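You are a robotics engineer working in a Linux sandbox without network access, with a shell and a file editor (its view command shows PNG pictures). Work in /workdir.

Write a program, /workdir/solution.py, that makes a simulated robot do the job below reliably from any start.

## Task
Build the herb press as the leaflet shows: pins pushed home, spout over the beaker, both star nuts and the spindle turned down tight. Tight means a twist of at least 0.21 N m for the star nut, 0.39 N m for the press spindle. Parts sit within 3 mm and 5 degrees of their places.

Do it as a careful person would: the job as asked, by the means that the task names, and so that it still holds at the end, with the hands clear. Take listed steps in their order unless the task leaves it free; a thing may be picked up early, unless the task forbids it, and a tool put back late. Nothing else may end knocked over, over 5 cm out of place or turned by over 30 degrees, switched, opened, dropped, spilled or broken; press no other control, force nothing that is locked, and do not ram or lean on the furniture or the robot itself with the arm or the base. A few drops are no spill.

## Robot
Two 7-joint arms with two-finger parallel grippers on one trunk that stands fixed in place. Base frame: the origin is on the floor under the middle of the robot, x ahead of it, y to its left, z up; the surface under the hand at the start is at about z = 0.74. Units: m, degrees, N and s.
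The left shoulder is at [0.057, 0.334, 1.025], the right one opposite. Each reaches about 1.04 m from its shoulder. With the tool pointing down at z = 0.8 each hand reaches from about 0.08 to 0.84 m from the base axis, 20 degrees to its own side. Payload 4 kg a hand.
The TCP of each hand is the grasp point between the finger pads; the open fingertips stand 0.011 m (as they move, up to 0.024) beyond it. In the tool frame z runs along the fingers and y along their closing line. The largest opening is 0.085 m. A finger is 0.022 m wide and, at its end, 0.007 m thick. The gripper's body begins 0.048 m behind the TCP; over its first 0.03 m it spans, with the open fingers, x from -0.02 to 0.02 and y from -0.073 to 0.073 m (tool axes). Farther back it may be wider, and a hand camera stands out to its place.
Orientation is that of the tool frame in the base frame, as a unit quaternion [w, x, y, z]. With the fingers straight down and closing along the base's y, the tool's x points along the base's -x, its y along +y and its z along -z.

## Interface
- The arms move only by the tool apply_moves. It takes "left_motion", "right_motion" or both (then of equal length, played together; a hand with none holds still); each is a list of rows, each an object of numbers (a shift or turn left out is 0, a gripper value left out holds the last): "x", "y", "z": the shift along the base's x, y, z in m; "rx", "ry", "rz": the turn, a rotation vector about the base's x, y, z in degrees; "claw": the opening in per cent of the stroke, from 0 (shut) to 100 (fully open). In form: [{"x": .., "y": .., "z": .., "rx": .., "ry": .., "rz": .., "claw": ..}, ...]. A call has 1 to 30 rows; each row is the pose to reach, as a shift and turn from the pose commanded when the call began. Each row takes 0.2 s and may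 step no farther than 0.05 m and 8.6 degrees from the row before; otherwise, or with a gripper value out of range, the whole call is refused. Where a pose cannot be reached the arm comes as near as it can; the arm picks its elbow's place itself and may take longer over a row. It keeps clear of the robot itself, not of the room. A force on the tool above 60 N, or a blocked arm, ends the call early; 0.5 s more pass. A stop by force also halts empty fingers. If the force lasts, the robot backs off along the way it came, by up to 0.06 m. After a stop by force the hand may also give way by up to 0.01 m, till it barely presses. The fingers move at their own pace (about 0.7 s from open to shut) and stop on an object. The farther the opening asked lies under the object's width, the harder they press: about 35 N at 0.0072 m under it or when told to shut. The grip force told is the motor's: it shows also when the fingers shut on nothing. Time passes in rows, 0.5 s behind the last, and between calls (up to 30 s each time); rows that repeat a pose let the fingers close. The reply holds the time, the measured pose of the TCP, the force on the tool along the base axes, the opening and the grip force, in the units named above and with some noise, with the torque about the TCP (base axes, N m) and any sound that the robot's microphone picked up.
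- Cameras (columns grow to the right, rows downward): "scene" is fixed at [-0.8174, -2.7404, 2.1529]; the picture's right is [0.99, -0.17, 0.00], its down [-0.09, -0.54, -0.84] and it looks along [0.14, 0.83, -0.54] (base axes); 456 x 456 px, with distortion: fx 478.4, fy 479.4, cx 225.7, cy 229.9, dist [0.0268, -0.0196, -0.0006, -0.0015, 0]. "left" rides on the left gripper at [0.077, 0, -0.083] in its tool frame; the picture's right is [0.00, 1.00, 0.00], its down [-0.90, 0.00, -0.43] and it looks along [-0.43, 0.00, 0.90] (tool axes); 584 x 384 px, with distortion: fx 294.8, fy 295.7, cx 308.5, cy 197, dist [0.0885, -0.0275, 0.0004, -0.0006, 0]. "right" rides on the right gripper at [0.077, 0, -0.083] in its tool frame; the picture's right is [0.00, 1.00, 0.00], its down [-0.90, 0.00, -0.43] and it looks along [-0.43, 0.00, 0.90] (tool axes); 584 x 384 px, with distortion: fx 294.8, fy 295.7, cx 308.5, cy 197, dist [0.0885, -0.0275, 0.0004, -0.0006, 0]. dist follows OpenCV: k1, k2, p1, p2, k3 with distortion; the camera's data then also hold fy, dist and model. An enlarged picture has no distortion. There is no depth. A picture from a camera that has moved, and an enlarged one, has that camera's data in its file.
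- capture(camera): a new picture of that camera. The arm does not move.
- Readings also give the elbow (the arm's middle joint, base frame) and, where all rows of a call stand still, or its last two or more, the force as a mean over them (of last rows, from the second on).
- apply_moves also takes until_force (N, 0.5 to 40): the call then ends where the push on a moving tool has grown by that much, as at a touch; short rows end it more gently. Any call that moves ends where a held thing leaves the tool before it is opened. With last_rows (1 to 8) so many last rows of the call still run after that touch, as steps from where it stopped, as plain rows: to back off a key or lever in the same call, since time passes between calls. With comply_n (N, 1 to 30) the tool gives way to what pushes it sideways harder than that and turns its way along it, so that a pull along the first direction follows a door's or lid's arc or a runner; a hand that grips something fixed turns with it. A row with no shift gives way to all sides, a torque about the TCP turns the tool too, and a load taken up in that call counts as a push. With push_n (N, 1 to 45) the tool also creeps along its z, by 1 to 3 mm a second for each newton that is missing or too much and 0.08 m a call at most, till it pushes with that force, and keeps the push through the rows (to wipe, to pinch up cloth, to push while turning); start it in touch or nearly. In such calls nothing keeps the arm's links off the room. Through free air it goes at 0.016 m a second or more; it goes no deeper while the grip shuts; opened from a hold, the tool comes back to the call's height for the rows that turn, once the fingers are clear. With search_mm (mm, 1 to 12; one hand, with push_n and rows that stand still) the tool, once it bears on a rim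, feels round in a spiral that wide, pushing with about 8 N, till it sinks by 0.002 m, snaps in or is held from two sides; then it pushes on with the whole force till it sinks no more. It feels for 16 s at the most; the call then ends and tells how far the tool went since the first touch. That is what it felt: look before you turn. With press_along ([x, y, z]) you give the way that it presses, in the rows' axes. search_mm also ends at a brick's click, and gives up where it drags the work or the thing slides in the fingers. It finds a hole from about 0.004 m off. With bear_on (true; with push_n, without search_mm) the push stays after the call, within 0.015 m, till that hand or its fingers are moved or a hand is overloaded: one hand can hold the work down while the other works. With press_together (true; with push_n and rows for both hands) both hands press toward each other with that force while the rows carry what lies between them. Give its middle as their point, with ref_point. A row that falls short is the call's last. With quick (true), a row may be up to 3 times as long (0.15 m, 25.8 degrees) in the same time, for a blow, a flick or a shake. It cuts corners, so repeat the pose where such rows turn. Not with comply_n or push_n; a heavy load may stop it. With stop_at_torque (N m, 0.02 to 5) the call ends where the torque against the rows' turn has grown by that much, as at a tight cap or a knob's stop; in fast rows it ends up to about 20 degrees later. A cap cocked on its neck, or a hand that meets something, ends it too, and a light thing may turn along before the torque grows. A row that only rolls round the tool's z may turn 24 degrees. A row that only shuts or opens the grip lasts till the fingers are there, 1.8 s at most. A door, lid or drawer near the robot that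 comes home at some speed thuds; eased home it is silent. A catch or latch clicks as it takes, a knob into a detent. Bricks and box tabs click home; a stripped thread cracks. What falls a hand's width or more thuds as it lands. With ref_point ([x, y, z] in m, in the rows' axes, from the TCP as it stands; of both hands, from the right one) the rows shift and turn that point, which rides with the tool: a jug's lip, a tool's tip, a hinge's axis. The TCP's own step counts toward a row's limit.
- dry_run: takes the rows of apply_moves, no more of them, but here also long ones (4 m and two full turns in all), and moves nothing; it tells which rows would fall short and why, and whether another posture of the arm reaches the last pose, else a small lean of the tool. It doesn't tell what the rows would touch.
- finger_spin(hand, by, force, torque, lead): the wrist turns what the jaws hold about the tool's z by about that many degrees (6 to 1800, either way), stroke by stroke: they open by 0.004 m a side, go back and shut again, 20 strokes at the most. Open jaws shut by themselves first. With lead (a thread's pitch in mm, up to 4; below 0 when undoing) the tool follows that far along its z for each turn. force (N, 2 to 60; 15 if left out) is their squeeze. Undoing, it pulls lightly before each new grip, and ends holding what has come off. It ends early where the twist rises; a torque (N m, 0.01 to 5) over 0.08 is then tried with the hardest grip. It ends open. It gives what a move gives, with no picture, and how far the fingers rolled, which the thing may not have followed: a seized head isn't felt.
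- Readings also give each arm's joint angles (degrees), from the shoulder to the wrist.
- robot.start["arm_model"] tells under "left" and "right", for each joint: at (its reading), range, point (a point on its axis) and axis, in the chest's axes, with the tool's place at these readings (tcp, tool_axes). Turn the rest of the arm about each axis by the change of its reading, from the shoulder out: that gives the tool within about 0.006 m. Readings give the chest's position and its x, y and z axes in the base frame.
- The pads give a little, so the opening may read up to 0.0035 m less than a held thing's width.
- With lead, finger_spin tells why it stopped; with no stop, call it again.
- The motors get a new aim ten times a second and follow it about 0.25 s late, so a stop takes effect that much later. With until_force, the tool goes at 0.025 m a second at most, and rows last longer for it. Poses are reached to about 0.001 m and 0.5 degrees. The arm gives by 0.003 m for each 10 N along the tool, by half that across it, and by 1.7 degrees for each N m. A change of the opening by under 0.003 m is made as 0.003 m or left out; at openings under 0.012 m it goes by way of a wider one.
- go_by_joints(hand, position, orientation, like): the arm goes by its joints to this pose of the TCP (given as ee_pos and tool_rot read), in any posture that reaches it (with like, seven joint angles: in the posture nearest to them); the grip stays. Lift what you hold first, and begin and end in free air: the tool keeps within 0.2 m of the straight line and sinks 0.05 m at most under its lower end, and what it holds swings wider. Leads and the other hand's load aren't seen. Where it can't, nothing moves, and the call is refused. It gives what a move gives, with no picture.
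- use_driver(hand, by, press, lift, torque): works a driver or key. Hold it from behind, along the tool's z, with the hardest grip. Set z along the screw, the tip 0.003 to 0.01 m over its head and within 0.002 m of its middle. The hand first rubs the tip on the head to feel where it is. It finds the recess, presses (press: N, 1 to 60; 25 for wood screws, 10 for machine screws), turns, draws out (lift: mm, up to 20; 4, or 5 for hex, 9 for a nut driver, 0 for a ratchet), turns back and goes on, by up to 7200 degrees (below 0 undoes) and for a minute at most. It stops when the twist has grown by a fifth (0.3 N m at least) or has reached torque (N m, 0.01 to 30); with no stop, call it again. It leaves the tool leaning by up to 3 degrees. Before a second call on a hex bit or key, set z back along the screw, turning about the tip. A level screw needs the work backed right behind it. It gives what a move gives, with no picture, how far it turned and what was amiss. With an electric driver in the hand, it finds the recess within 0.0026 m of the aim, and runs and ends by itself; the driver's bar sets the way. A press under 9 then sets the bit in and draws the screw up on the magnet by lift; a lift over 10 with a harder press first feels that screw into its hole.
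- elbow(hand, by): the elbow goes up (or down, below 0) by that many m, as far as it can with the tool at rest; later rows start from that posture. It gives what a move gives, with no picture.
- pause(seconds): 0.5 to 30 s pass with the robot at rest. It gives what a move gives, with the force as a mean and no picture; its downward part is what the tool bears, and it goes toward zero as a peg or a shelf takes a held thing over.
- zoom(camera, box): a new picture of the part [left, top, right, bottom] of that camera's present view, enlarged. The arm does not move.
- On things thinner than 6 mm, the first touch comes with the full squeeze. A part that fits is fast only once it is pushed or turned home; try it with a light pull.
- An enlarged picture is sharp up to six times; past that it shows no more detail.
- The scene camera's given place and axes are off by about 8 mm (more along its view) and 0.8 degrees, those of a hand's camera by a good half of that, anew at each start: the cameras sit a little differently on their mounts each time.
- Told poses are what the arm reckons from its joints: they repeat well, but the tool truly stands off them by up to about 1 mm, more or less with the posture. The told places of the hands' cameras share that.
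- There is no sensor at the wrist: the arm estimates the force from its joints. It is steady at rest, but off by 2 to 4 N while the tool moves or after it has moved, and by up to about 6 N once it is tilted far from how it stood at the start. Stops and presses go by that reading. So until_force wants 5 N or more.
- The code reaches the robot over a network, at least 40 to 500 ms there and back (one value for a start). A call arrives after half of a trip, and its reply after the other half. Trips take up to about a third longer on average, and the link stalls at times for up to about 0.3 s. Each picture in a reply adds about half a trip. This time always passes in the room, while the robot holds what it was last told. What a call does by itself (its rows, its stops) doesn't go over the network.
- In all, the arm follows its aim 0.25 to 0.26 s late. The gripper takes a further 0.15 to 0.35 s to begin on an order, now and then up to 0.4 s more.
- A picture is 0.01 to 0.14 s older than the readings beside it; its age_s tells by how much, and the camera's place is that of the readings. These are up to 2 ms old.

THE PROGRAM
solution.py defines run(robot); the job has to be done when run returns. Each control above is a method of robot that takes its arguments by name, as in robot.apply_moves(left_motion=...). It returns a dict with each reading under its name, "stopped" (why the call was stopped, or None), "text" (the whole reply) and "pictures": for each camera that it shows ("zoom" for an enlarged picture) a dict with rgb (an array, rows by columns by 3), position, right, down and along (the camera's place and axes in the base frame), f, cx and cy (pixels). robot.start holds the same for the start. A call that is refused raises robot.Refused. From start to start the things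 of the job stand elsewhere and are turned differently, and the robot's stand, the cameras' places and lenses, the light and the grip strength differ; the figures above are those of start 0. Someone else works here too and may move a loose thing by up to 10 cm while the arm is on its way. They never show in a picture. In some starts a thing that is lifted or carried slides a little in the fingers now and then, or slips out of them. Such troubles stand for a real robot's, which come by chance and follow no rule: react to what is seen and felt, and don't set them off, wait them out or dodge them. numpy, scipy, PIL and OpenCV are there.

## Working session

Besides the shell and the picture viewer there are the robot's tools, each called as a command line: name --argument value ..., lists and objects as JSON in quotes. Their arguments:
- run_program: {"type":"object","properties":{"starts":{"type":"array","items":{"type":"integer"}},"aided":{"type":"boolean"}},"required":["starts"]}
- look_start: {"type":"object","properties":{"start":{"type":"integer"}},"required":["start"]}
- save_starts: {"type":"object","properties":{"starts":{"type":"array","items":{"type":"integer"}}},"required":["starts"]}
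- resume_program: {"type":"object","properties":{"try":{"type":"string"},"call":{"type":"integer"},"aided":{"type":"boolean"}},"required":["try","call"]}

Start 0 reads:
time: 0.0
left_ee_pos: [0.5006, 0.3236, 1.0335]
left_tool_rot: [0.0, 0.0, 1.0, 0.0]
left_force: [0.0, 0.0, 0.0]
left_moment: [0.0, 0.0, 0.0]
left_gripper_width: 0.0852
left_finger_force: 0.0
left_joint angles: [-36.3, 30.1, -60.2, 84.4, 26.2, 80.6, 155.3]
left_elbow: [0.2211, 0.459, 1.392]
right_ee_pos: [0.4488, -0.1003, 1.0505]
right_tool_rot: [0.0, 0.0, 1.0, 0.0]
right_force: [0.0, 0.0, 0.0]
right_moment: [0.0, 0.0, 0.0]
right_gripper_width: 0.0852
right_finger_force: 0.1
right_joint angles: [9.8, 22.9, -31.2, 80.4, 11.8, 80.0, 139.0]
right_elbow: [0.22, -0.3091, 1.414]
chest position: [-0.0001, 0.0, 1.0248]
chest axes: [[1.0, 0.0004, 0.0], [-0.0004, 1.0, 0.0], [0.0, 0.0, 1.0]]
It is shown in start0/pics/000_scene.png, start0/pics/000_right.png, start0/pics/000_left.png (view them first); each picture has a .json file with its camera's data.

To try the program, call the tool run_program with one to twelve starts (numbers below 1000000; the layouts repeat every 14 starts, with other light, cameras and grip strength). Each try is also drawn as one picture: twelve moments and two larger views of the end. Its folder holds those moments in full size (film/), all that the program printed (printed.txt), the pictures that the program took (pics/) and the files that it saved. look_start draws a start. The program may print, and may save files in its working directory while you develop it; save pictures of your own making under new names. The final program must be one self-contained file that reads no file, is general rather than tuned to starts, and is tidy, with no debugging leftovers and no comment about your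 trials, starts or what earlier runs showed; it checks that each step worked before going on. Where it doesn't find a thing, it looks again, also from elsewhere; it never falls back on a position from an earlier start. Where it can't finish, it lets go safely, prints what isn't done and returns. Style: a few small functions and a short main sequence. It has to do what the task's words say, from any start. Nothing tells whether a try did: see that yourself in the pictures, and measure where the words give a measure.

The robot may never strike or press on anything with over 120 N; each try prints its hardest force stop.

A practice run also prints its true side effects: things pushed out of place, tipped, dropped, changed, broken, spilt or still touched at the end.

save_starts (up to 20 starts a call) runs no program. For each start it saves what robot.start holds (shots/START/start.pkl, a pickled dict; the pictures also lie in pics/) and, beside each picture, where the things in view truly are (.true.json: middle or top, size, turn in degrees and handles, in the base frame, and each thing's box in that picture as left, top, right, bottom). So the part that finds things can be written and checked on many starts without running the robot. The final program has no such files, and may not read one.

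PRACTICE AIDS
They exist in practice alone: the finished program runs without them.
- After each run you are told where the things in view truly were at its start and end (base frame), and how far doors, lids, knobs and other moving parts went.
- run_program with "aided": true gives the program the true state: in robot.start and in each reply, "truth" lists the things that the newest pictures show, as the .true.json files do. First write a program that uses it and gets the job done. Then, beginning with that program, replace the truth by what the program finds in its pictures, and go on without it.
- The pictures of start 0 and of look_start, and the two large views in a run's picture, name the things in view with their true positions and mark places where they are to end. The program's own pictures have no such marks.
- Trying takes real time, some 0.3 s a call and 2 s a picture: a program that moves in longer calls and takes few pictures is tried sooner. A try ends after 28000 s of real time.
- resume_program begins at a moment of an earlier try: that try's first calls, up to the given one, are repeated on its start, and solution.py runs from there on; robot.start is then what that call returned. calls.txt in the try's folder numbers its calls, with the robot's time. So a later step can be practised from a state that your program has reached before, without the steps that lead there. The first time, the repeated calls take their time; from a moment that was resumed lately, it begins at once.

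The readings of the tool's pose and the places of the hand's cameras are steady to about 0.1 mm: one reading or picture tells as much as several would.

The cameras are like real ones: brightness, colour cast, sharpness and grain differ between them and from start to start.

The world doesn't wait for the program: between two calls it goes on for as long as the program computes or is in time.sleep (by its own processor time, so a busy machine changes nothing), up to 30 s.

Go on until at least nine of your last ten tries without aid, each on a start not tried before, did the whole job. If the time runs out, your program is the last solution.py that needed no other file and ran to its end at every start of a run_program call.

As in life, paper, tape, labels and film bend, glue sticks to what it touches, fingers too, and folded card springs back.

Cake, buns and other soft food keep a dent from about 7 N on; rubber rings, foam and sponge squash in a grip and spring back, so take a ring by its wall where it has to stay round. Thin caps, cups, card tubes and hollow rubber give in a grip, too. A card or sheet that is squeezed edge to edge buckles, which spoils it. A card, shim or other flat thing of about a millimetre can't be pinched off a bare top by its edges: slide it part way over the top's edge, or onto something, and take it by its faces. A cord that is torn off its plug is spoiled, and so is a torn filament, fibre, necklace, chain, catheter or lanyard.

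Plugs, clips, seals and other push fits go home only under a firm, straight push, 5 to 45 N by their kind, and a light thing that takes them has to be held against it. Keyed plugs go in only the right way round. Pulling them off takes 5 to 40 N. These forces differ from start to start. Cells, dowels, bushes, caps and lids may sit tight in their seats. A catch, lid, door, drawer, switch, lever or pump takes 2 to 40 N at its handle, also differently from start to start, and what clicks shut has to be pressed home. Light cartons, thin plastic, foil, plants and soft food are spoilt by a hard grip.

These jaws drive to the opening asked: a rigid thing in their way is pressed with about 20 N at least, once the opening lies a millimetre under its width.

```bash
cd /workdir; ls -laR . | head -50; cat start0/pics/*.json; nproc; python3 -V
```

```text
.:
total 16
drwxr-xr-x  4 agent agent 4096 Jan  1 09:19 .
drwxr-xr-x 22 root  root  4096 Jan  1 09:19 ..
drwxr-xr-x  2 agent agent 4096 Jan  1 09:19 pics
drwxr-xr-x  3 agent agent 4096 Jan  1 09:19 start0

./pics:
total 8
drwxr-xr-x 2 agent agent 4096 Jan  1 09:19 .
drwxr-xr-x 4 agent agent 4096 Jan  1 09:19 ..

./start0:
total 12
drwxr-xr-x 3 agent agent 4096 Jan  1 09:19 .
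drwxr-xr-x 4 agent agent 4096 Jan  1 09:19 ..
drwxr-xr-x 2 agent agent 4096 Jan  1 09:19 pics

./start0/pics:
total 960
drwxr-xr-x 2 agent agent   4096 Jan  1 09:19 .
drwxr-xr-x 3 agent agent   4096 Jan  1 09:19 ..
-rw-r--r-- 1 agent agent    271 Jan  1  1970 000_left.json
-rw-r--r-- 1 agent agent 355314 Jan  1  1970 000_left.png
-rw-r--r-- 1 agent agent    275 Jan  1  1970 000_right.json
-rw-r--r-- 1 agent agent 294888 Jan  1  1970 000_right.png
-rw-r--r-- 1 agent agent    279 Jan  1  1970 000_scene.json
-rw-r--r-- 1 agent agent 307230 Jan  1  1970 000_scene.png
{"position": [0.4245, 0.3238, 1.1166], "right": [0.0011, 1.0, 0.0015], "down": [0.903, -0.0017, 0.4296], "along": [0.4296, 0.0008, -0.903], "f": 294.8, "cx": 308.5, "cy": 197.0, "fy": 295.7, "dist": [0.0885, -0.0275, 0.0004, -0.0006, 0], "model": "radial", "age_s": 0.03}{"position": [0.3716, -0.1005, 1.1337], "right": [0.0007, 1.0, 0.0017], "down": [0.9035, -0.0013, 0.4285], "along": [0.4285, 0.0013, -0.9035], "f": 294.8, "cx": 308.5, "cy": 197.0, "fy": 295.7, "dist": [0.0885, -0.0275, 0.0004, -0.0006, 0], "model": "radial", "age_s": 0.028}{"position": [-0.8174, -2.7404, 2.1529], "right": [0.986, -0.1666, 0.0], "down": [-0.0905, -0.5356, -0.8396], "along": [0.1399, 0.8279, -0.5432], "f": 478.4, "cx": 225.7, "cy": 229.9, "fy": 479.4, "dist": [0.0268, -0.0196, -0.0006, -0.0015, 0], "model": "radial", "age_s": 0.042}2
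Python 3.13.15
```

View /workdir/start0/pics/000_scene.png

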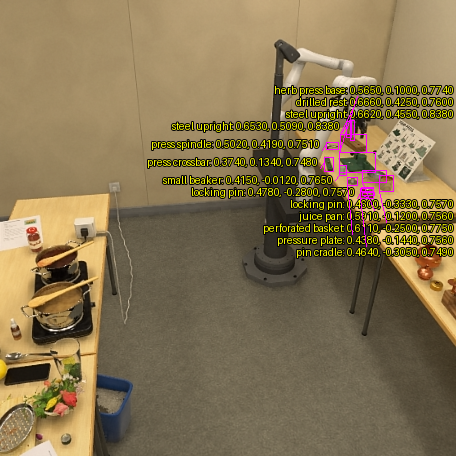

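View /workdir/start0/pics/000_right.png

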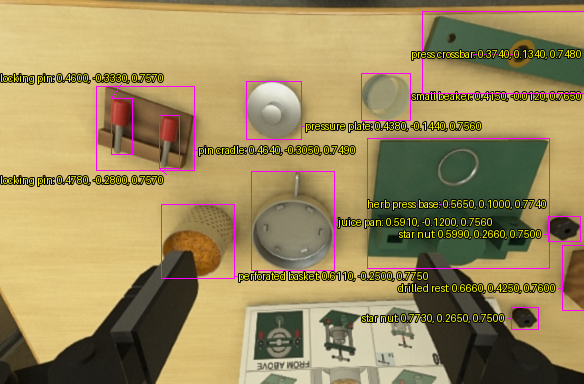

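View /workdir/start0/pics/000_left.png

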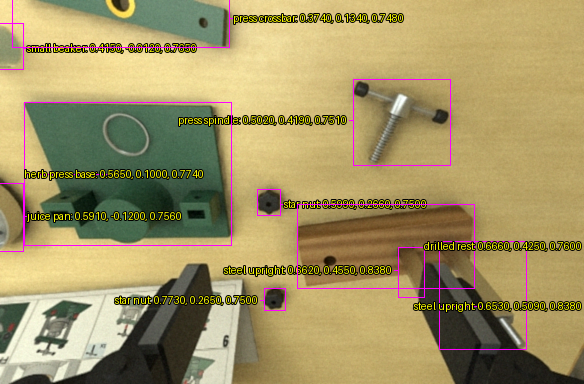

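save_starts --starts '[0,1,2,3,4,5,6,7,8,9,10,11,12,13]'

```text
shots/0: start.pkl, pics/000_scene.true.json, pics/000_right.true.json, pics/000_left.true.json
shots/1: start.pkl, pics/000_scene.true.json, pics/000_right.true.json, pics/000_left.true.json
shots/2: start.pkl, pics/000_scene.true.json, pics/000_right.true.json, pics/000_left.true.json
shots/3: start.pkl, pics/000_scene.true.json, pics/000_right.true.json, pics/000_left.true.json
shots/4: start.pkl, pics/000_scene.true.json, pics/000_right.true.json, pics/000_left.true.json
shots/5: start.pkl, pics/000_scene.true.json, pics/000_right.true.json, pics/000_left.true.json
shots/6: start.pkl, pics/000_scene.true.json, pics/000_right.true.json, pics/000_left.true.json
shots/7: start.pkl, pics/000_scene.true.json, pics/000_right.true.json, pics/000_left.true.json
shots/8: start.pkl, pics/000_scene.true.json, pics/000_right.true.json, pics/000_left.true.json
shots/9: start.pkl, pics/000_scene.true.json, pics/000_right.true.json, pics/000_left.true.json
shots/10: start.pkl, pics/000_scene.true.json, pics/000_right.true.json, pics/000_left.true.json
shots/11: start.pkl, pics/000_scene.true.json, pics/000_right.true.json, pics/000_left.true.json
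shots/12: start.pkl, pics/000_scene.true.json, pics/000_right.true.json, pics/000_left.true.json
shots/13: start.pkl, pics/000_scene.true.json, pics/000_right.true.json, pics/000_left.true.json
```

```bash
cd /workdir; ls shots/0 shots/0/pics; cat shots/0/pics/*.true.json; python3 -c "
import pickle
d=pickle.load(open('shots/0/start.pkl','rb'))
for k,v in d.items():
    if k=='pictures':
        for c,p in v.items(): print(c,{a:(b.shape if a=='rgb' else b) for a,b in p.items()})
    else: print(k,repr(v))
"
```

```text
shots/0:
pics
start.pkl

shots/0/pics:
000_left.json
000_left.png
000_left.true.json
000_right.json
000_right.png
000_right.true.json
000_scene.json
000_scene.png
000_scene.true.json
{"time_s": 0.0, "things": [{"name": "steel upright", "centre": [0.653, 0.509, 0.838], "size": [0.02, 0.012, 0.18], "yaw": -81.0, "tilt": 0, "foot_top_z": [0.748, 0.928], "box": [439, 241, 526, 349]}, {"name": "locking pin", "centre": [0.478, -0.28, 0.757], "size": [0.018, 0.018, 0.068], "yaw": -109.0, "tilt": 90, "foot_top_z": [0.747, 0.767]}, {"name": "steel upright", "centre": [0.662, 0.455, 0.838], "size": [0.02, 0.012, 0.18], "yaw": -81.0, "tilt": 0, "foot_top_z": [0.748, 0.928], "box": [398, 247, 424, 297]}, {"name": "locking pin", "centre": [0.46, -0.333, 0.757], "size": [0.018, 0.018, 0.068], "yaw": -109.0, "tilt": 90, "foot_top_z": [0.747, 0.767]}, {"name": "small beaker", "centre": [0.415, -0.012, 0.765], "size": [0.043, 0.043, 0.051], "yaw": 7.0, "tilt": 0, "foot_top_z": [0.74, 0.791], "box": [-4, 23, 23, 69]}, {"name": "juice pan", "centre": [0.591, -0.12, 0.756], "size": [0.117, 0.15, 0.033], "yaw": -95.0, "tilt": 0, "foot_top_z": [0.74, 0.773], "box": [-3, 183, 23, 251]}, {"name": "perforated basket", "centre": [0.611, -0.25, 0.775], "size": [0.076, 0.076, 0.07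], "yaw": 106.0, "tilt": 0, "foot_top_z": [0.74, 0.81]}, {"name": "pressure plate", "centre": [0.438, -0.144, 0.756], "size": [0.069, 0.069, 0.032], "yaw": -110.0, "tilt": 0, "foot_top_z": [0.74, 0.772]}, {"name": "press crossbar", "centre": [0.374, 0.134, 0.748], "size": [0.2, 0.034, 0.016], "yaw": -102.0, "tilt": 0, "foot_top_z": [0.74, 0.756], "box": [12, -10, 229, 47]}, {"name": "star nut", "centre": [0.599, 0.266, 0.75], "size": [0.033, 0.029, 0.02], "yaw": -150.0, "tilt": 0, "foot_top_z": [0.74, 0.76], "box": [257, 189, 280, 215]}, {"name": "star nut", "centre": [0.773, 0.265, 0.75], "size": [0.033, 0.029, 0.02], "yaw": 130.0, "tilt": 0, "foot_top_z": [0.74, 0.76], "box": [264, 288, 285, 310]}, {"name": "press spindle", "centre": [0.502, 0.419, 0.751], "size": [0.116, 0.026, 0.089], "yaw": -108.0, "tilt": 85, "foot_top_z": [0.735, 0.768], "box": [353, 79, 450, 165]}, {"name": "drilled rest", "centre": [0.666, 0.425, 0.76], "size": [0.23, 0.08, 0.04], "yaw": -81.0, "tilt": 0, "foot_top_z": [0.74, 0.78], "box": [297, 204, 474, 288]}, {"name": "herb press base", "centre": [0.565, 0.1, 0.774], "size": [0.21, 0.185, 0.068], "yaw": -90.0, "tilt": 0, "foot_top_z": [0.74, 0.808], "box": [24, 102, 231, 245]}, {"name": "pin cradle", "centre": [0.464, -0.305, 0.749], "size": [0.1, 0.071, 0.019], "yaw": -109.0, "tilt": 0, "foot_top_z": [0.74, 0.759]}]}{"time_s": 0.0, "things": [{"name": "steel upright", "centre": [0.653, 0.509, 0.838], "size": [0.02, 0.012, 0.18], "yaw": -81.0, "tilt": 0, "foot_top_z": [0.748, 0.928]}, {"name": "locking pin", "centre": [0.478, -0.28, 0.757], "size": [0.018, 0.018, 0.068], "yaw": -109.0, "tilt": 90, "foot_top_z": [0.747, 0.767], "box": [159, 115, 179, 168]}, {"name": "steel upright", "centre": [0.662, 0.455, 0.838], "size": [0.02, 0.012, 0.18],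 "yaw": -81.0, "tilt": 0, "foot_top_z": [0.748, 0.928]}, {"name": "locking pin", "centre": [0.46, -0.333, 0.757], "size": [0.018, 0.018, 0.068], "yaw": -109.0, "tilt": 90, "foot_top_z": [0.747, 0.767], "box": [111, 98, 132, 154]}, {"name": "small beaker", "centre": [0.415, -0.012, 0.765], "size": [0.043, 0.043, 0.051], "yaw": 7.0, "tilt": 0, "foot_top_z": [0.74, 0.791], "box": [361, 73, 410, 120]}, {"name": "juice pan", "centre": [0.591, -0.12, 0.756], "size": [0.117, 0.15, 0.033], "yaw": -95.0, "tilt": 0, "foot_top_z": [0.74, 0.773], "box": [251, 171, 334, 270]}, {"name": "perforated basket", "centre": [0.611, -0.25, 0.775], "size": [0.076, 0.076, 0.07], "yaw": 106.0, "tilt": 0, "foot_top_z": [0.74, 0.81], "box": [161, 204, 234, 278]}, {"name": "pressure plate", "centre": [0.438, -0.144, 0.756], "size": [0.069, 0.069, 0.032], "yaw": -110.0, "tilt": 0, "foot_top_z": [0.74, 0.772], "box": [246, 81, 301, 139]}, {"name": "press crossbar", "centre": [0.374, 0.134, 0.748], "size": [0.2, 0.034, 0.016], "yaw": -102.0, "tilt": 0, "foot_top_z": [0.74, 0.756], "box": [422, 11, 616, 93]}, {"name": "star nut", "centre": [0.599, 0.266, 0.75], "size": [0.033, 0.029, 0.02], "yaw": -150.0, "tilt": 0, "foot_top_z": [0.74, 0.76], "box": [548, 216, 580, 241]}, {"name": "star nut", "centre": [0.773, 0.265, 0.75], "size": [0.033, 0.029, 0.02], "yaw": 130.0, "tilt": 0, "foot_top_z": [0.74, 0.76], "box": [511, 307, 538, 329]}, {"name": "press spindle", "centre": [0.502, 0.419, 0.751], "size": [0.116, 0.026, 0.089], "yaw": -108.0, "tilt": 85, "foot_top_z": [0.735, 0.768]}, {"name": "drilled rest", "centre": [0.666, 0.425, 0.76], "size": [0.23, 0.08, 0.04], "yaw": -81.0, "tilt": 0, "foot_top_z": [0.74, 0.78], "box": [562, 245, 619, 310]}, {"name": "herb press base", "centre": [0.565, 0.1, 0.774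], "size": [0.21, 0.185, 0.068], "yaw": -90.0, "tilt": 0, "foot_top_z": [0.74, 0.808], "box": [367, 138, 549, 268]}, {"name": "pin cradle", "centre": [0.464, -0.305, 0.749], "size": [0.1, 0.071, 0.019], "yaw": -109.0, "tilt": 0, "foot_top_z": [0.74, 0.759], "box": [96, 86, 194, 170]}]}{"time_s": 0.0, "things": [{"name": "steel upright", "centre": [0.653, 0.509, 0.838], "size": [0.02, 0.012, 0.18], "yaw": -81.0, "tilt": 0, "foot_top_z": [0.748, 0.928], "box": [346, 121, 351, 137]}, {"name": "locking pin", "centre": [0.478, -0.28, 0.757], "size": [0.018, 0.018, 0.068], "yaw": -109.0, "tilt": 90, "foot_top_z": [0.747, 0.767], "box": [361, 187, 373, 191]}, {"name": "steel upright", "centre": [0.662, 0.455, 0.838], "size": [0.02, 0.012, 0.18], "yaw": -81.0, "tilt": 0, "foot_top_z": [0.748, 0.928], "box": [350, 120, 354, 140]}, {"name": "locking pin", "centre": [0.46, -0.333, 0.757], "size": [0.018, 0.018, 0.068], "yaw": -109.0, "tilt": 90, "foot_top_z": [0.747, 0.767], "box": [362, 192, 374, 195]}, {"name": "small beaker", "centre": [0.415, -0.012, 0.765], "size": [0.043, 0.043, 0.051], "yaw": 7.0, "tilt": 0, "foot_top_z": [0.74, 0.791], "box": [339, 165, 346, 175]}, {"name": "juice pan", "centre": [0.591, -0.12, 0.756], "size": [0.117, 0.15, 0.033], "yaw": -95.0, "tilt": 0, "foot_top_z": [0.74, 0.773], "box": [362, 170, 386, 182]}, {"name": "perforated basket", "centre": [0.611, -0.25, 0.775], "size": [0.076, 0.076, 0.07], "yaw": 106.0, "tilt": 0, "foot_top_z": [0.74, 0.81], "box": [379, 175, 393, 191]}, {"name": "pressure plate", "centre": [0.438, -0.144, 0.756], "size": [0.069, 0.069, 0.032], "yaw": -110.0, "tilt": 0, "foot_top_z": [0.74, 0.772], "box": [347, 177, 357, 185]}, {"name": "press crossbar", "centre": [0.374, 0.134, 0.748], "size": [0.2, 0.034, 0.016], "yaw": -102.0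, "tilt": 0, "foot_top_z": [0.74, 0.756], "box": [324, 157, 333, 171]}, {"name": "star nut", "centre": [0.599, 0.266, 0.75], "size": [0.033, 0.029, 0.02], "yaw": -150.0, "tilt": 0, "foot_top_z": [0.74, 0.76]}, {"name": "star nut", "centre": [0.773, 0.265, 0.75], "size": [0.033, 0.029, 0.02], "yaw": 130.0, "tilt": 0, "foot_top_z": [0.74, 0.76]}, {"name": "press spindle", "centre": [0.502, 0.419, 0.751], "size": [0.116, 0.026, 0.089], "yaw": -108.0, "tilt": 85, "foot_top_z": [0.735, 0.768], "box": [326, 142, 338, 149]}, {"name": "drilled rest", "centre": [0.666, 0.425, 0.76], "size": [0.23, 0.08, 0.04], "yaw": -81.0, "tilt": 0, "foot_top_z": [0.74, 0.78], "box": [340, 134, 366, 152]}, {"name": "herb press base", "centre": [0.565, 0.1, 0.774], "size": [0.21, 0.185, 0.068], "yaw": -90.0, "tilt": 0, "foot_top_z": [0.74, 0.808], "box": [339, 152, 375, 172]}, {"name": "pin cradle", "centre": [0.464, -0.305, 0.749], "size": [0.1, 0.071, 0.019], "yaw": -109.0, "tilt": 0, "foot_top_z": [0.74, 0.759], "box": [360, 188, 373, 198]}]}stopped None
text 'time: 0.0\nleft_ee_pos: [0.5006, 0.3236, 1.0335]\nleft_tool_rot: [0.0, 0.0, 1.0, 0.0]\nleft_force: [0.0, 0.0, 0.0]\nleft_moment: [0.0, 0.0, 0.0]\nleft_gripper_width: 0.0852\nleft_finger_force: 0.0\nleft_joint angles: [-36.3, 30.1, -60.2, 84.4, 26.2, 80.6, 155.3]\nleft_elbow: [0.2211, 0.459, 1.392]\nright_ee_pos: [0.4488, -0.1003, 1.0505]\nright_tool_rot: [0.0, 0.0, 1.0, 0.0]\nright_force: [0.0, 0.0, 0.0]\nright_moment: [0.0, 0.0, 0.0]\nright_gripper_width: 0.0852\nright_finger_force: 0.1\nright_joint angles: [9.8, 22.9, -31.2, 80.4, 11.8, 80.0, 139.0]\nright_elbow: [0.22, -0.3091, 1.414]\nchest position: [-0.0001, 0.0, 1.0248]\nchest axes: [[1.0, 0.0004, 0.0], [-0.0004, 1.0, 0.0], [0.0, 0.0, 1.0]]'
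time 0.0
left_ee_pos [0.5006, 0.3236, 1.0335]
left_tool_rot [0.0, 0.0, 1.0, 0.0]
left_force [0.0, 0.0, 0.0]
left_moment [0.0, 0.0, 0.0]
left_gripper_width 0.0852
left_finger_force 0.0
left_joint angles [-36.3, 30.1, -60.2, 84.4, 26.2, 80.6, 155.3]
left_elbow [0.2211, 0.459, 1.392]
right_ee_pos [0.4488, -0.1003, 1.0505]
right_tool_rot [0.0, 0.0, 1.0, 0.0]
right_force [0.0, 0.0, 0.0]
right_moment [0.0, 0.0, 0.0]
right_gripper_width 0.0852
right_finger_force 0.1
right_joint angles [9.8, 22.9, -31.2, 80.4, 11.8, 80.0, 139.0]
right_elbow [0.22, -0.3091, 1.414]
chest position [-0.0001, 0.0, 1.0248]
chest axes [[1.0, 0.0004, 0.0], [-0.0004, 1.0, 0.0], [0.0, 0.0, 1.0]]
scene {'position': array([-0.8174, -2.7404,  2.1529]), 'right': array([ 0.986 , -0.1666,  0.    ]), 'down': array([-0.0905, -0.5356, -0.8396]), 'along': array([ 0.1399,  0.8279, -0.5432]), 'f': 478.4, 'cx': 225.7, 'cy': 229.9, 'fy': 479.4, 'dist': array([ 0.0268, -0.0196, -0.0006, -0.0015,  0.    ]), 'model': 'radial', 'age_s': 0.042, 'rgb': (456, 456, 3)}
right {'position': array([ 0.3716, -0.1005,  1.1337]), 'right': array([7.0e-04, 1.0e+00, 1.7e-03]), 'down': array([ 0.9035, -0.0013,  0.4285]), 'along': array([ 0.4285,  0.0013, -0.9035]), 'f': 294.8, 'cx': 308.5, 'cy': 197.0, 'fy': 295.7, 'dist': array([ 0.0885, -0.0275,  0.0004, -0.0006,  0.    ]), 'model': 'radial', 'age_s': 0.028, 'rgb': (384, 584, 3)}
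left {'position': array([0.4245, 0.3238, 1.1166]), 'right': array([0.0011, 1.    , 0.0015]), 'down': array([ 0.903 , -0.0017,  0.4296]), 'along': array([ 4.296e-01,  8.000e-04, -9.030e-01]), 'f': 294.8, 'cx': 308.5, 'cy': 197.0, 'fy': 295.7, 'dist': array([ 0.0885, -0.0275,  0.0004, -0.0006,  0.    ]), 'model': 'radial', 'age_s': 0.03, 'rgb': (384, 584, 3)}
arm_model {'left': {'at': [-36.32, 30.09, -60.18, 84.38, 26.15, 80.55, 155.26], 'range': [[-175.0, 175.0], [-126.0, 126.0], [-175.0, 175.0], [2.0, 145.0], [-175.0, 175.0], [-117.0, 117.0], [-175.0, 175.0]], 'point': [[0.06, 0.33, -0.1284], [0.0568, 0.3343, 0.0], [0.138, 0.4019, 0.182], [0.221, 0.459, 0.3668], [0.4058, 0.3676, 0.3356], [0.5006, 0.3237, 0.3182], [0.5007, 0.3234, 0.1508]], 'axis': [[0.0, 0.0, -1.0], [-0.5924, 0.8057, 0.0], [0.4039, 0.297, 0.8653], [0.3102, 0.8453, -0.4349], [0.896, -0.4129, -0.1634], [0.4185, 0.9082, -0.0001], [0.0007, -0.0004, -1.0]], 'slides': [False, False, False, False, False, False, False], 'tcp': [0.5008, 0.3234, 0.0087], 'tool_axes': [[-1.0, 0.0, -0.0007], [0.0, 1.0, -0.0004], [0.0007, -0.0004, -1.0]]}, 'right': {'at': [9.77, 22.9, -31.23, 80.4, 11.8, 79.98, 138.98], 'range': [[-175.0, 175.0], [-126.0, 126.0], [-175.0, 175.0], [2.0, 145.0], [-175.0, 175.0], [-117.0, 117.0], [-175.0, 175.0]], 'point': [[0.06, -0.33, -0.1284], [0.0609, -0.3353, 0.0], [0.1427, -0.3277, 0.1938], [0.2194, -0.3089, 0.3889], [0.3703, -0.1693, 0.3538], [0.4488, -0.1007, 0.3353], [0.4486, -0.1006, 0.1679]], 'axis': [[0.0, 0.0, 1.0], [-0.1697, 0.9855, 0.0], [-0.3835, -0.066, -0.9212], [-0.6158, 0.7616, 0.2017], [-0.7426, -0.6466, 0.1744], [-0.6566, 0.7542, 0.0003], [0.0005, 0.0001, 1.0]], 'slides': [False, False, False, False, False, False, False], 'tcp': [0.4485, -0.1006, 0.0258], 'tool_axes': [[-1.0, -0.0004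, 0.0005], [-0.0004, 1.0, -0.0001], [-0.0005, -0.0001, -1.0]]}}
```

```bash
cd /workdir; mkdir -p v; python3 -c "
from PIL import Image
for g,(a,b) in enumerate([(0,5),(5,10),(10,14)]):
    im=Image.new('RGB',(584*2+384,384*(b-a)))
    for i,s in enumerate(range(a,b)):
        im.paste(Image.open(f'shots/{s}/pics/000_right.png'),(0,384*i))
        im.paste(Image.open(f'shots/{s}/pics/000_left.png'),(584,384*i))
        im.paste(Image.open(f'shots/{s}/pics/000_scene.png').resize((384,384)),(584*2,384*i))
    im.save(f'v/starts{g}.png')
"
python3 -c "
import json
for s in range(14):
    d={}
    for c in ['left','right','scene']:
        for t in json.load(open(f'/workdir/shots/{s}/pics/000_{c}.true.json'))['things']:
            d[(t['name'],tuple(t['centre']))]=t
    print('--',s)
    for k in sorted(d): t=d[k];print('  ',t['name'],t['centre'],t['size'],t['yaw'],t['tilt'],t['foot_top_z'])
"
```

```text
-- 0
   drilled rest [0.666, 0.425, 0.76] [0.23, 0.08, 0.04] -81.0 0 [0.74, 0.78]
   herb press base [0.565, 0.1, 0.774] [0.21, 0.185, 0.068] -90.0 0 [0.74, 0.808]
   juice pan [0.591, -0.12, 0.756] [0.117, 0.15, 0.033] -95.0 0 [0.74, 0.773]
   locking pin [0.46, -0.333, 0.757] [0.018, 0.018, 0.068] -109.0 90 [0.747, 0.767]
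   locking pin [0.478, -0.28, 0.757] [0.018, 0.018, 0.068] -109.0 90 [0.747, 0.767]
   perforated basket [0.611, -0.25, 0.775] [0.076, 0.076, 0.07] 106.0 0 [0.74, 0.81]
   pin cradle [0.464, -0.305, 0.749] [0.1, 0.071, 0.019] -109.0 0 [0.74, 0.759]
   press crossbar [0.374, 0.134, 0.748] [0.2, 0.034, 0.016] -102.0 0 [0.74, 0.756]
   press spindle [0.502, 0.419, 0.751] [0.116, 0.026, 0.089] -108.0 85 [0.735, 0.768]
   pressure plate [0.438, -0.144, 0.756] [0.069, 0.069, 0.032] -110.0 0 [0.74, 0.772]
   small beaker [0.415, -0.012, 0.765] [0.043, 0.043, 0.051] 7.0 0 [0.74, 0.791]
   star nut [0.599, 0.266, 0.75] [0.033, 0.029, 0.02] -150.0 0 [0.74, 0.76]
   star nut [0.773, 0.265, 0.75] [0.033, 0.029, 0.02] 130.0 0 [0.74, 0.76]
   steel upright [0.653, 0.509, 0.838] [0.02, 0.012, 0.18] -81.0 0 [0.748, 0.928]
   steel upright [0.662, 0.455, 0.838] [0.02, 0.012, 0.18] -81.0 0 [0.748, 0.928]
-- 1
   drilled rest [0.696, 0.413, 0.76] [0.23, 0.08, 0.04] -85.0 0 [0.74, 0.78]
   herb press base [0.566, 0.1, 0.774] [0.21, 0.185, 0.068] -90.0 0 [0.74, 0.808]
   juice pan [0.617, -0.112, 0.756] [0.117, 0.15, 0.033] 180.0 0 [0.74, 0.773]
   locking pin [0.42, -0.259, 0.757] [0.018, 0.018, 0.068] -83.0 90 [0.747, 0.767]
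   locking pin [0.427, -0.315, 0.757] [0.018, 0.018, 0.068] -83.0 90 [0.747, 0.767]
   perforated basket [0.754, -0.27, 0.775] [0.076, 0.076, 0.07] -20.0 0 [0.74, 0.81]
   pin cradle [0.418, -0.289, 0.749] [0.1, 0.071, 0.019] -83.0 0 [0.74, 0.759]
   press crossbar [0.405, 0.361, 0.748] [0.2, 0.034, 0.016] -89.0 0 [0.74, 0.756]
   press spindle [0.533, 0.49, 0.751] [0.116, 0.026, 0.089] 56.0 85 [0.735, 0.768]
   pressure plate [0.63, -0.339, 0.756] [0.069, 0.069, 0.032] -98.0 0 [0.74, 0.772]
   small beaker [0.43, -0.119, 0.765] [0.043, 0.043, 0.051] 168.0 0 [0.74, 0.791]
   star nut [0.416, 0.147, 0.75] [0.033, 0.029, 0.02] 163.0 0 [0.74, 0.76]
   star nut [0.63, 0.253, 0.75] [0.033, 0.029, 0.02] -46.0 0 [0.74, 0.76]
   steel upright [0.688, 0.497, 0.838] [0.02, 0.012, 0.18] -85.0 0 [0.748, 0.928]
-- 2
   herb press base [0.615, 0.1, 0.774] [0.21, 0.185, 0.068] -90.0 0 [0.74, 0.808]
   juice pan [0.582, -0.113, 0.756] [0.117, 0.15, 0.033] -6.0 0 [0.74, 0.773]
   locking pin [0.561, -0.283, 0.757] [0.018, 0.018, 0.068] -56.0 90 [0.747, 0.767]
   locking pin [0.592, -0.329, 0.757] [0.018, 0.018, 0.068] -56.0 90 [0.747, 0.767]
   perforated basket [0.752, -0.199, 0.775] [0.076, 0.076, 0.07] 81.0 0 [0.74, 0.81]
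   pin cradle [0.573, -0.31, 0.749] [0.1, 0.071, 0.019] -56.0 0 [0.74, 0.759]
   press crossbar [0.489, 0.246, 0.748] [0.2, 0.034, 0.016] 177.0 0 [0.74, 0.756]
   press spindle [0.721, 0.296, 0.751] [0.116, 0.026, 0.089] -19.0 85 [0.728, 0.774]
   pressure plate [0.461, 0.138, 0.756] [0.069, 0.069, 0.032] -156.0 0 [0.74, 0.772]
   small beaker [0.768, -0.009, 0.765] [0.043, 0.043, 0.051] -125.0 0 [0.74, 0.791]
   star nut [0.425, 0.317, 0.75] [0.033, 0.029, 0.02] 38.0 0 [0.74, 0.76]
   star nut [0.535, 0.366, 0.75] [0.033, 0.029, 0.02] 25.0 0 [0.74, 0.76]
   steel upright [0.638, 0.492, 0.838] [0.02, 0.012, 0.18] -94.0 0 [0.748, 0.928]
-- 3
   drilled rest [0.754, 0.258, 0.76] [0.23, 0.08, 0.04] -108.0 0 [0.74, 0.78]
   herb press base [0.666, -0.05, 0.774] [0.21, 0.185, 0.068] -90.0 0 [0.74, 0.808]
   juice pan [0.769, -0.257, 0.756] [0.117, 0.15, 0.033] 100.0 0 [0.74, 0.773]
   locking pin [0.582, -0.452, 0.757] [0.018, 0.018, 0.068] -104.0 90 [0.747, 0.767]
   locking pin [0.595, -0.398, 0.757] [0.018, 0.018, 0.068] -104.0 90 [0.747, 0.767]
   perforated basket [0.745, -0.457, 0.775] [0.076, 0.076, 0.07] 59.0 0 [0.74, 0.81]
   pin cradle [0.583, -0.425, 0.749] [0.1, 0.071, 0.019] -103.0 0 [0.74, 0.759]
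   press crossbar [0.495, 0.121, 0.748] [0.2, 0.034, 0.016] -116.0 0 [0.74, 0.756]
   press spindle [0.804, 0.007, 0.751] [0.116, 0.026, 0.089] 84.0 85 [0.735, 0.768]
   pressure plate [0.597, -0.24, 0.756] [0.069, 0.069, 0.032] 86.0 0 [0.74, 0.772]
   small beaker [0.521, -0.138, 0.765] [0.043, 0.043, 0.051] 174.0 0 [0.74, 0.791]
   star nut [0.497, -0.047, 0.75] [0.033, 0.029, 0.02] 135.0 0 [0.74, 0.76]
   star nut [0.54, 0.267, 0.75] [0.033, 0.029, 0.02] -80.0 0 [0.74, 0.76]
   steel upright [0.763, 0.287, 0.838] [0.02, 0.012, 0.18] -108.0 0 [0.748, 0.928]
   steel upright [0.78, 0.339, 0.838] [0.02, 0.012, 0.18] -108.0 0 [0.748, 0.928]
-- 4
   drilled rest [0.602, 0.351, 0.76] [0.23, 0.08, 0.04] -91.0 0 [0.74, 0.78]
   herb press base [0.515, 0.05, 0.774] [0.21, 0.185, 0.068] -90.0 0 [0.74, 0.808]
   juice pan [0.582, -0.145, 0.756] [0.117, 0.15, 0.033] -96.0 0 [0.74, 0.773]
   leaflet [0.85, 0.02, 0.873] [0.42, 0.193, 0.265] -87.0 0 [0.74, 1.005]
   locking pin [0.42, -0.382, 0.757] [0.018, 0.018, 0.068] -129.0 90 [0.747, 0.767]
   locking pin [0.455, -0.338, 0.757] [0.018, 0.018, 0.068] -129.0 90 [0.747, 0.767]
   perforated basket [0.666, -0.309, 0.775] [0.076, 0.076, 0.07] 104.0 0 [0.74, 0.81]
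   pin cradle [0.433, -0.357, 0.749] [0.1, 0.071, 0.019] -128.0 0 [0.74, 0.759]
   press crossbar [0.427, 0.38, 0.748] [0.2, 0.034, 0.016] -82.0 0 [0.74, 0.756]
   press spindle [0.344, -0.014, 0.751] [0.116, 0.026, 0.089] 69.0 85 [0.735, 0.768]
   pressure plate [0.556, -0.382, 0.756] [0.069, 0.069, 0.032] 111.0 0 [0.74, 0.772]
   small beaker [0.316, -0.327, 0.765] [0.043, 0.043, 0.051] -43.0 0 [0.74, 0.791]
   star nut [0.377, 0.146, 0.75] [0.033, 0.029, 0.02] -114.0 0 [0.74, 0.76]
   star nut [0.774, 0.303, 0.75] [0.033, 0.029, 0.02] -104.0 0 [0.74, 0.76]
   steel upright [0.602, 0.381, 0.838] [0.02, 0.012, 0.18] -91.0 0 [0.748, 0.928]
   steel upright [0.603, 0.436, 0.838] [0.02, 0.012, 0.18] -91.0 0 [0.748, 0.928]
-- 5
   drilled rest [0.68, 0.238, 0.76] [0.23, 0.08, 0.04] -111.0 0 [0.74, 0.78]
   herb press base [0.566, -0.05, 0.774] [0.21, 0.185, 0.068] -90.0 0 [0.74, 0.808]
   juice pan [0.655, -0.291, 0.756] [0.117, 0.15, 0.033] 168.0 0 [0.74, 0.773]
   locking pin [0.505, -0.301, 0.757] [0.018, 0.018, 0.068] -78.0 90 [0.747, 0.767]
   locking pin [0.517, -0.355, 0.757] [0.018, 0.018, 0.068] -78.0 90 [0.747, 0.767]
   perforated basket [0.749, -0.478, 0.775] [0.076, 0.076, 0.07] 61.0 0 [0.74, 0.81]
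   pin cradle [0.506, -0.33, 0.749] [0.1, 0.071, 0.019] -77.0 0 [0.74, 0.759]
   press crossbar [0.509, 0.199, 0.748] [0.2, 0.034, 0.016] -114.0 0 [0.74, 0.756]
   press spindle [0.654, 0.318, 0.785] [0.116, 0.026, 0.089] 46.0 0 [0.74, 0.829]
   pressure plate [0.391, -0.301, 0.756] [0.069, 0.069, 0.032] -1.0 0 [0.74, 0.772]
   small beaker [0.39, -0.15, 0.765] [0.043, 0.043, 0.051] -27.0 0 [0.74, 0.791]
   star nut [0.411, 0.257, 0.75] [0.033, 0.029, 0.02] 91.0 0 [0.74, 0.76]
   star nut [0.414, -0.069, 0.75] [0.033, 0.029, 0.02] 68.0 0 [0.74, 0.76]
   steel upright [0.691, 0.266, 0.838] [0.02, 0.012, 0.18] -111.0 0 [0.748, 0.928]
   steel upright [0.71, 0.317, 0.838] [0.02, 0.012, 0.18] -111.0 0 [0.748, 0.928]
-- 6
   drilled rest [0.66, 0.224, 0.76] [0.23, 0.08, 0.04] -83.0 0 [0.74, 0.78]
   herb press base [0.616, -0.05, 0.774] [0.21, 0.185, 0.068] -90.0 0 [0.74, 0.808]
   juice pan [0.681, -0.294, 0.756] [0.117, 0.15, 0.033] 124.0 0 [0.74, 0.773]
   locking pin [0.473, -0.368, 0.757] [0.018, 0.018, 0.068] -83.0 90 [0.747, 0.767]
   locking pin [0.48, -0.424, 0.757] [0.018, 0.018, 0.068] -83.0 90 [0.747, 0.767]
   perforated basket [0.702, -0.563, 0.775] [0.076, 0.076, 0.07] -115.0 0 [0.74, 0.81]
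   pin cradle [0.471, -0.397, 0.749] [0.1, 0.071, 0.019] -83.0 0 [0.74, 0.759]
   press crossbar [0.442, 0.083, 0.748] [0.2, 0.034, 0.016] 106.0 0 [0.74, 0.756]
   press spindle [0.456, 0.288, 0.751] [0.116, 0.026, 0.089] 47.0 85 [0.728, 0.774]
   pressure plate [0.44, -0.112, 0.756] [0.069, 0.069, 0.032] -146.0 0 [0.74, 0.772]
   small beaker [0.478, -0.209, 0.765] [0.043, 0.043, 0.051] 112.0 0 [0.74, 0.791]
   star nut [0.564, 0.255, 0.75] [0.033, 0.029, 0.02] 95.0 0 [0.74, 0.76]
   steel upright [0.649, 0.308, 0.838] [0.02, 0.012, 0.18] -83.0 0 [0.748, 0.928]
   steel upright [0.656, 0.254, 0.838] [0.02, 0.012, 0.18] -83.0 0 [0.748, 0.928]
-- 7
   herb press base [0.615, 0.05, 0.774] [0.21, 0.185, 0.068] -90.0 0 [0.74, 0.808]
   juice pan [0.692, -0.203, 0.756] [0.117, 0.15, 0.033] 175.0 0 [0.74, 0.773]
   locking pin [0.627, -0.336, 0.757] [0.018, 0.018, 0.068] -87.0 90 [0.747, 0.767]
   locking pin [0.631, -0.392, 0.757] [0.018, 0.018, 0.068] -87.0 90 [0.747, 0.767]
   perforated basket [0.54, -0.181, 0.775] [0.076, 0.076, 0.07] 96.0 0 [0.74, 0.81]
   pin cradle [0.623, -0.365, 0.749] [0.1, 0.071, 0.019] -86.0 0 [0.74, 0.759]
   press crossbar [0.461, 0.193, 0.748] [0.2, 0.034, 0.016] -75.0 0 [0.74, 0.756]
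   press spindle [0.736, 0.501, 0.751] [0.116, 0.026, 0.089] -156.0 85 [0.728, 0.774]
   pressure plate [0.415, -0.003, 0.756] [0.069, 0.069, 0.032] -136.0 0 [0.74, 0.772]
   small beaker [0.436, -0.136, 0.765] [0.043, 0.043, 0.051] -2.0 0 [0.74, 0.791]
   star nut [0.579, 0.364, 0.75] [0.033, 0.029, 0.02] -21.0 0 [0.74, 0.76]
   star nut [0.581, 0.222, 0.75] [0.033, 0.029, 0.02] -149.0 0 [0.74, 0.76]
   steel upright [0.714, 0.38, 0.838] [0.02, 0.012, 0.18] -89.0 0 [0.748, 0.928]
   steel upright [0.715, 0.325, 0.838] [0.02, 0.012, 0.18] -89.0 0 [0.748, 0.928]
-- 8
   drilled rest [0.6, 0.267, 0.76] [0.23, 0.08, 0.04] -93.0 0 [0.74, 0.78]
   herb press base [0.566, -0.05, 0.774] [0.21, 0.185, 0.068] -90.0 0 [0.74, 0.808]
   juice pan [0.593, -0.355, 0.756] [0.117, 0.15, 0.033] 90.0 0 [0.74, 0.773]
   locking pin [0.432, -0.405, 0.757] [0.018, 0.018, 0.068] -94.0 90 [0.747, 0.767]
   locking pin [0.435, -0.349, 0.757] [0.018, 0.018, 0.068] -94.0 90 [0.747, 0.767]
   perforated basket [0.631, -0.558, 0.775] [0.076, 0.076, 0.07] 65.0 0 [0.74, 0.81]
   pin cradle [0.428, -0.378, 0.749] [0.1, 0.071, 0.019] -93.0 0 [0.74, 0.759]
   press crossbar [0.4, 0.29, 0.748] [0.2, 0.034, 0.016] -112.0 0 [0.74, 0.756]
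   press spindle [0.723, 0.112, 0.751] [0.116, 0.026, 0.089] 84.0 85 [0.735, 0.768]
   pressure plate [0.434, -0.239, 0.756] [0.069, 0.069, 0.032] -148.0 0 [0.74, 0.772]
   small beaker [0.481, -0.521, 0.765] [0.043, 0.043, 0.051] -26.0 0 [0.74, 0.791]
   star nut [0.404, 0.145, 0.75] [0.033, 0.029, 0.02] -102.0 0 [0.74, 0.76]
   star nut [0.419, -0.005, 0.75] [0.033, 0.029, 0.02] -16.0 0 [0.74, 0.76]
   steel upright [0.601, 0.297, 0.838] [0.02, 0.012, 0.18] -93.0 0 [0.748, 0.928]
   steel upright [0.605, 0.352, 0.838] [0.02, 0.012, 0.18] -93.0 0 [0.748, 0.928]
-- 9
   drilled rest [0.605, 0.288, 0.76] [0.23, 0.08, 0.04] -91.0 0 [0.74, 0.78]
   herb press base [0.516, 0.0, 0.774] [0.21, 0.185, 0.068] -90.0 0 [0.74, 0.808]
   juice pan [0.619, -0.244, 0.756] [0.117, 0.15, 0.033] -86.0 0 [0.74, 0.773]
   leaflet [0.839, -0.008, 0.873] [0.42, 0.193, 0.265] -92.0 0 [0.74, 1.005]
   locking pin [0.4, -0.248, 0.757] [0.018, 0.018, 0.068] -98.0 90 [0.747, 0.767]
   perforated basket [0.51, -0.463, 0.775] [0.076, 0.076, 0.07] -171.0 0 [0.74, 0.81]
   pin cradle [0.391, -0.276, 0.749] [0.1, 0.071, 0.019] -97.0 0 [0.74, 0.759]
   press crossbar [0.342, 0.171, 0.748] [0.2, 0.034, 0.016] 80.0 0 [0.74, 0.756]
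   press spindle [0.494, 0.355, 0.751] [0.116, 0.026, 0.089] 91.0 85 [0.728, 0.774]
   pressure plate [0.36, -0.109, 0.756] [0.069, 0.069, 0.032] 126.0 0 [0.74, 0.772]
   small beaker [0.67, -0.093, 0.765] [0.043, 0.043, 0.051] -114.0 0 [0.74, 0.791]
   star nut [0.36, 0.037, 0.75] [0.033, 0.029, 0.02] -175.0 0 [0.74, 0.76]
   star nut [0.419, 0.237, 0.75] [0.033, 0.029, 0.02] -127.0 0 [0.74, 0.76]
   steel upright [0.605, 0.318, 0.838] [0.02, 0.012, 0.18] -91.0 0 [0.748, 0.928]
   steel upright [0.606, 0.373, 0.838] [0.02, 0.012, 0.18] -91.0 0 [0.748, 0.928]
-- 10
   drilled rest [0.742, 0.31, 0.76] [0.23, 0.08, 0.04] -99.0 0 [0.74, 0.78]
   herb press base [0.666, 0.0, 0.774] [0.21, 0.185, 0.068] -90.0 0 [0.74, 0.808]
   juice pan [0.804, -0.19, 0.756] [0.117, 0.15, 0.033] 93.0 0 [0.74, 0.773]
   locking pin [0.53, -0.341, 0.757] [0.018, 0.018, 0.068] -65.0 90 [0.747, 0.767]
   locking pin [0.554, -0.392, 0.757] [0.018, 0.018, 0.068] -65.0 90 [0.747, 0.767]
   perforated basket [0.664, -0.408, 0.775] [0.076, 0.076, 0.07] 25.0 0 [0.74, 0.81]
   pin cradle [0.537, -0.37, 0.749] [0.1, 0.071, 0.019] -64.0 0 [0.74, 0.759]
   press crossbar [0.512, 0.033, 0.748] [0.2, 0.034, 0.016] 100.0 0 [0.74, 0.756]
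   press spindle [0.846, 0.393, 0.751] [0.116, 0.026, 0.089] 174.0 85 [0.735, 0.768]
   pressure plate [0.64, -0.2, 0.756] [0.069, 0.069, 0.032] -47.0 0 [0.74, 0.772]
   small beaker [0.646, -0.31, 0.765] [0.043, 0.043, 0.051] 28.0 0 [0.74, 0.791]
   star nut [0.501, 0.25, 0.75] [0.033, 0.029, 0.02] 59.0 0 [0.74, 0.76]
   star nut [0.561, 0.187, 0.75] [0.033, 0.029, 0.02] 149.0 0 [0.74, 0.76]
   steel upright [0.746, 0.34, 0.838] [0.02, 0.012, 0.18] -99.0 0 [0.748, 0.928]
   steel upright [0.755, 0.394, 0.838] [0.02, 0.012, 0.18] -99.0 0 [0.748, 0.928]
-- 11
   drilled rest [0.618, 0.206, 0.76] [0.23, 0.08, 0.04] -90.0 0 [0.74, 0.78]
   herb press base [0.566, -0.05, 0.774] [0.21, 0.185, 0.068] -90.0 0 [0.74, 0.808]
   juice pan [0.597, -0.257, 0.756] [0.117, 0.15, 0.033] -80.0 0 [0.74, 0.773]
   locking pin [0.426, -0.45, 0.757] [0.018, 0.018, 0.068] -92.0 90 [0.747, 0.767]
   locking pin [0.427, -0.394, 0.757] [0.018, 0.018, 0.068] -92.0 90 [0.747, 0.767]
   perforated basket [0.594, -0.512, 0.775] [0.076, 0.076, 0.07] 95.0 0 [0.74, 0.81]
   pin cradle [0.421, -0.422, 0.749] [0.1, 0.071, 0.019] -92.0 0 [0.74, 0.759]
   press crossbar [0.477, 0.29, 0.748] [0.2, 0.034, 0.016] 61.0 0 [0.74, 0.756]
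   press spindle [0.788, 0.274, 0.751] [0.116, 0.026, 0.089] -93.0 85 [0.728, 0.774]
   pressure plate [0.767, -0.346, 0.756] [0.069, 0.069, 0.032] 17.0 0 [0.74, 0.772]
   small beaker [0.433, -0.279, 0.765] [0.043, 0.043, 0.051] -145.0 0 [0.74, 0.791]
   star nut [0.4, -0.008, 0.75] [0.033, 0.029, 0.02] 44.0 0 [0.74, 0.76]
   star nut [0.503, 0.157, 0.75] [0.033, 0.029, 0.02] 3.0 0 [0.74, 0.76]
   steel upright [0.617, 0.291, 0.838] [0.02, 0.012, 0.18] -90.0 0 [0.748, 0.928]
   steel upright [0.618, 0.236, 0.838] [0.02, 0.012, 0.18] -90.0 0 [0.748, 0.928]
-- 12
   drilled rest [0.62, 0.377, 0.76] [0.23, 0.08, 0.04] -96.0 0 [0.74, 0.78]
   herb press base [0.565, 0.05, 0.774] [0.21, 0.185, 0.068] -90.0 0 [0.74, 0.808]
   juice pan [0.708, -0.194, 0.756] [0.117, 0.15, 0.033] -170.0 0 [0.74, 0.773]
   leaflet [0.898, 0.08, 0.873] [0.42, 0.193, 0.265] -90.0 0 [0.74, 1.005]
   locking pin [0.456, -0.256, 0.757] [0.018, 0.018, 0.068] -110.0 90 [0.747, 0.767]
   locking pin [0.475, -0.203, 0.757] [0.018, 0.018, 0.068] -110.0 90 [0.747, 0.767]
   perforated basket [0.515, -0.473, 0.775] [0.076, 0.076, 0.07] 14.0 0 [0.74, 0.81]
   pin cradle [0.46, -0.229, 0.749] [0.1, 0.071, 0.019] -110.0 0 [0.74, 0.759]
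   press crossbar [0.475, 0.307, 0.748] [0.2, 0.034, 0.016] 86.0 0 [0.74, 0.756]
   press spindle [0.738, 0.269, 0.751] [0.116, 0.026, 0.089] -87.0 85 [0.728, 0.774]
   pressure plate [0.573, -0.28, 0.756] [0.069, 0.069, 0.032] -94.0 0 [0.74, 0.772]
   small beaker [0.423, -0.395, 0.765] [0.043, 0.043, 0.051] 105.0 0 [0.74, 0.791]
   star nut [0.702, -0.015, 0.75] [0.033, 0.029, 0.02] 152.0 0 [0.74, 0.76]
   star nut [0.736, 0.47, 0.75] [0.033, 0.029, 0.02] -171.0 0 [0.74, 0.76]
   steel upright [0.623, 0.407, 0.838] [0.02, 0.012, 0.18] -96.0 0 [0.748, 0.928]
   steel upright [0.629, 0.462, 0.838] [0.02, 0.012, 0.18] -96.0 0 [0.748, 0.928]
-- 13
   drilled rest [0.738, 0.33, 0.76] [0.23, 0.08, 0.04] -90.0 0 [0.74, 0.78]
   herb press base [0.666, 0.05, 0.774] [0.21, 0.185, 0.068] -90.0 0 [0.74, 0.808]
   juice pan [0.71, -0.202, 0.756] [0.117, 0.15, 0.033] -153.0 0 [0.74, 0.773]
   locking pin [0.572, -0.27, 0.757] [0.018, 0.018, 0.068] -88.0 90 [0.747, 0.767]
   locking pin [0.574, -0.326, 0.757] [0.018, 0.018, 0.068] -88.0 90 [0.747, 0.767]
   perforated basket [0.72, -0.361, 0.775] [0.076, 0.076, 0.07] 69.0 0 [0.74, 0.81]
   pin cradle [0.568, -0.3, 0.749] [0.1, 0.071, 0.019] -87.0 0 [0.74, 0.759]
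   press crossbar [0.83, 0.307, 0.748] [0.2, 0.034, 0.016] -92.0 0 [0.74, 0.756]
   press spindle [0.546, 0.465, 0.751] [0.116, 0.026, 0.089] 88.0 85 [0.728, 0.774]
   pressure plate [0.483, 0.02, 0.756] [0.069, 0.069, 0.032] 138.0 0 [0.74, 0.772]
   small beaker [0.483, -0.287, 0.765] [0.043, 0.043, 0.051] 28.0 0 [0.74, 0.791]
   star nut [0.472, 0.295, 0.75] [0.033, 0.029, 0.02] -59.0 0 [0.74, 0.76]
   star nut [0.629, 0.348, 0.75] [0.033, 0.029, 0.02] -123.0 0 [0.74, 0.76]
   steel upright [0.738, 0.36, 0.838] [0.02, 0.012, 0.18] -90.0 0 [0.748, 0.928]
   steel upright [0.738, 0.415, 0.838] [0.02, 0.012, 0.18] -90.0 0 [0.748, 0.928]
```

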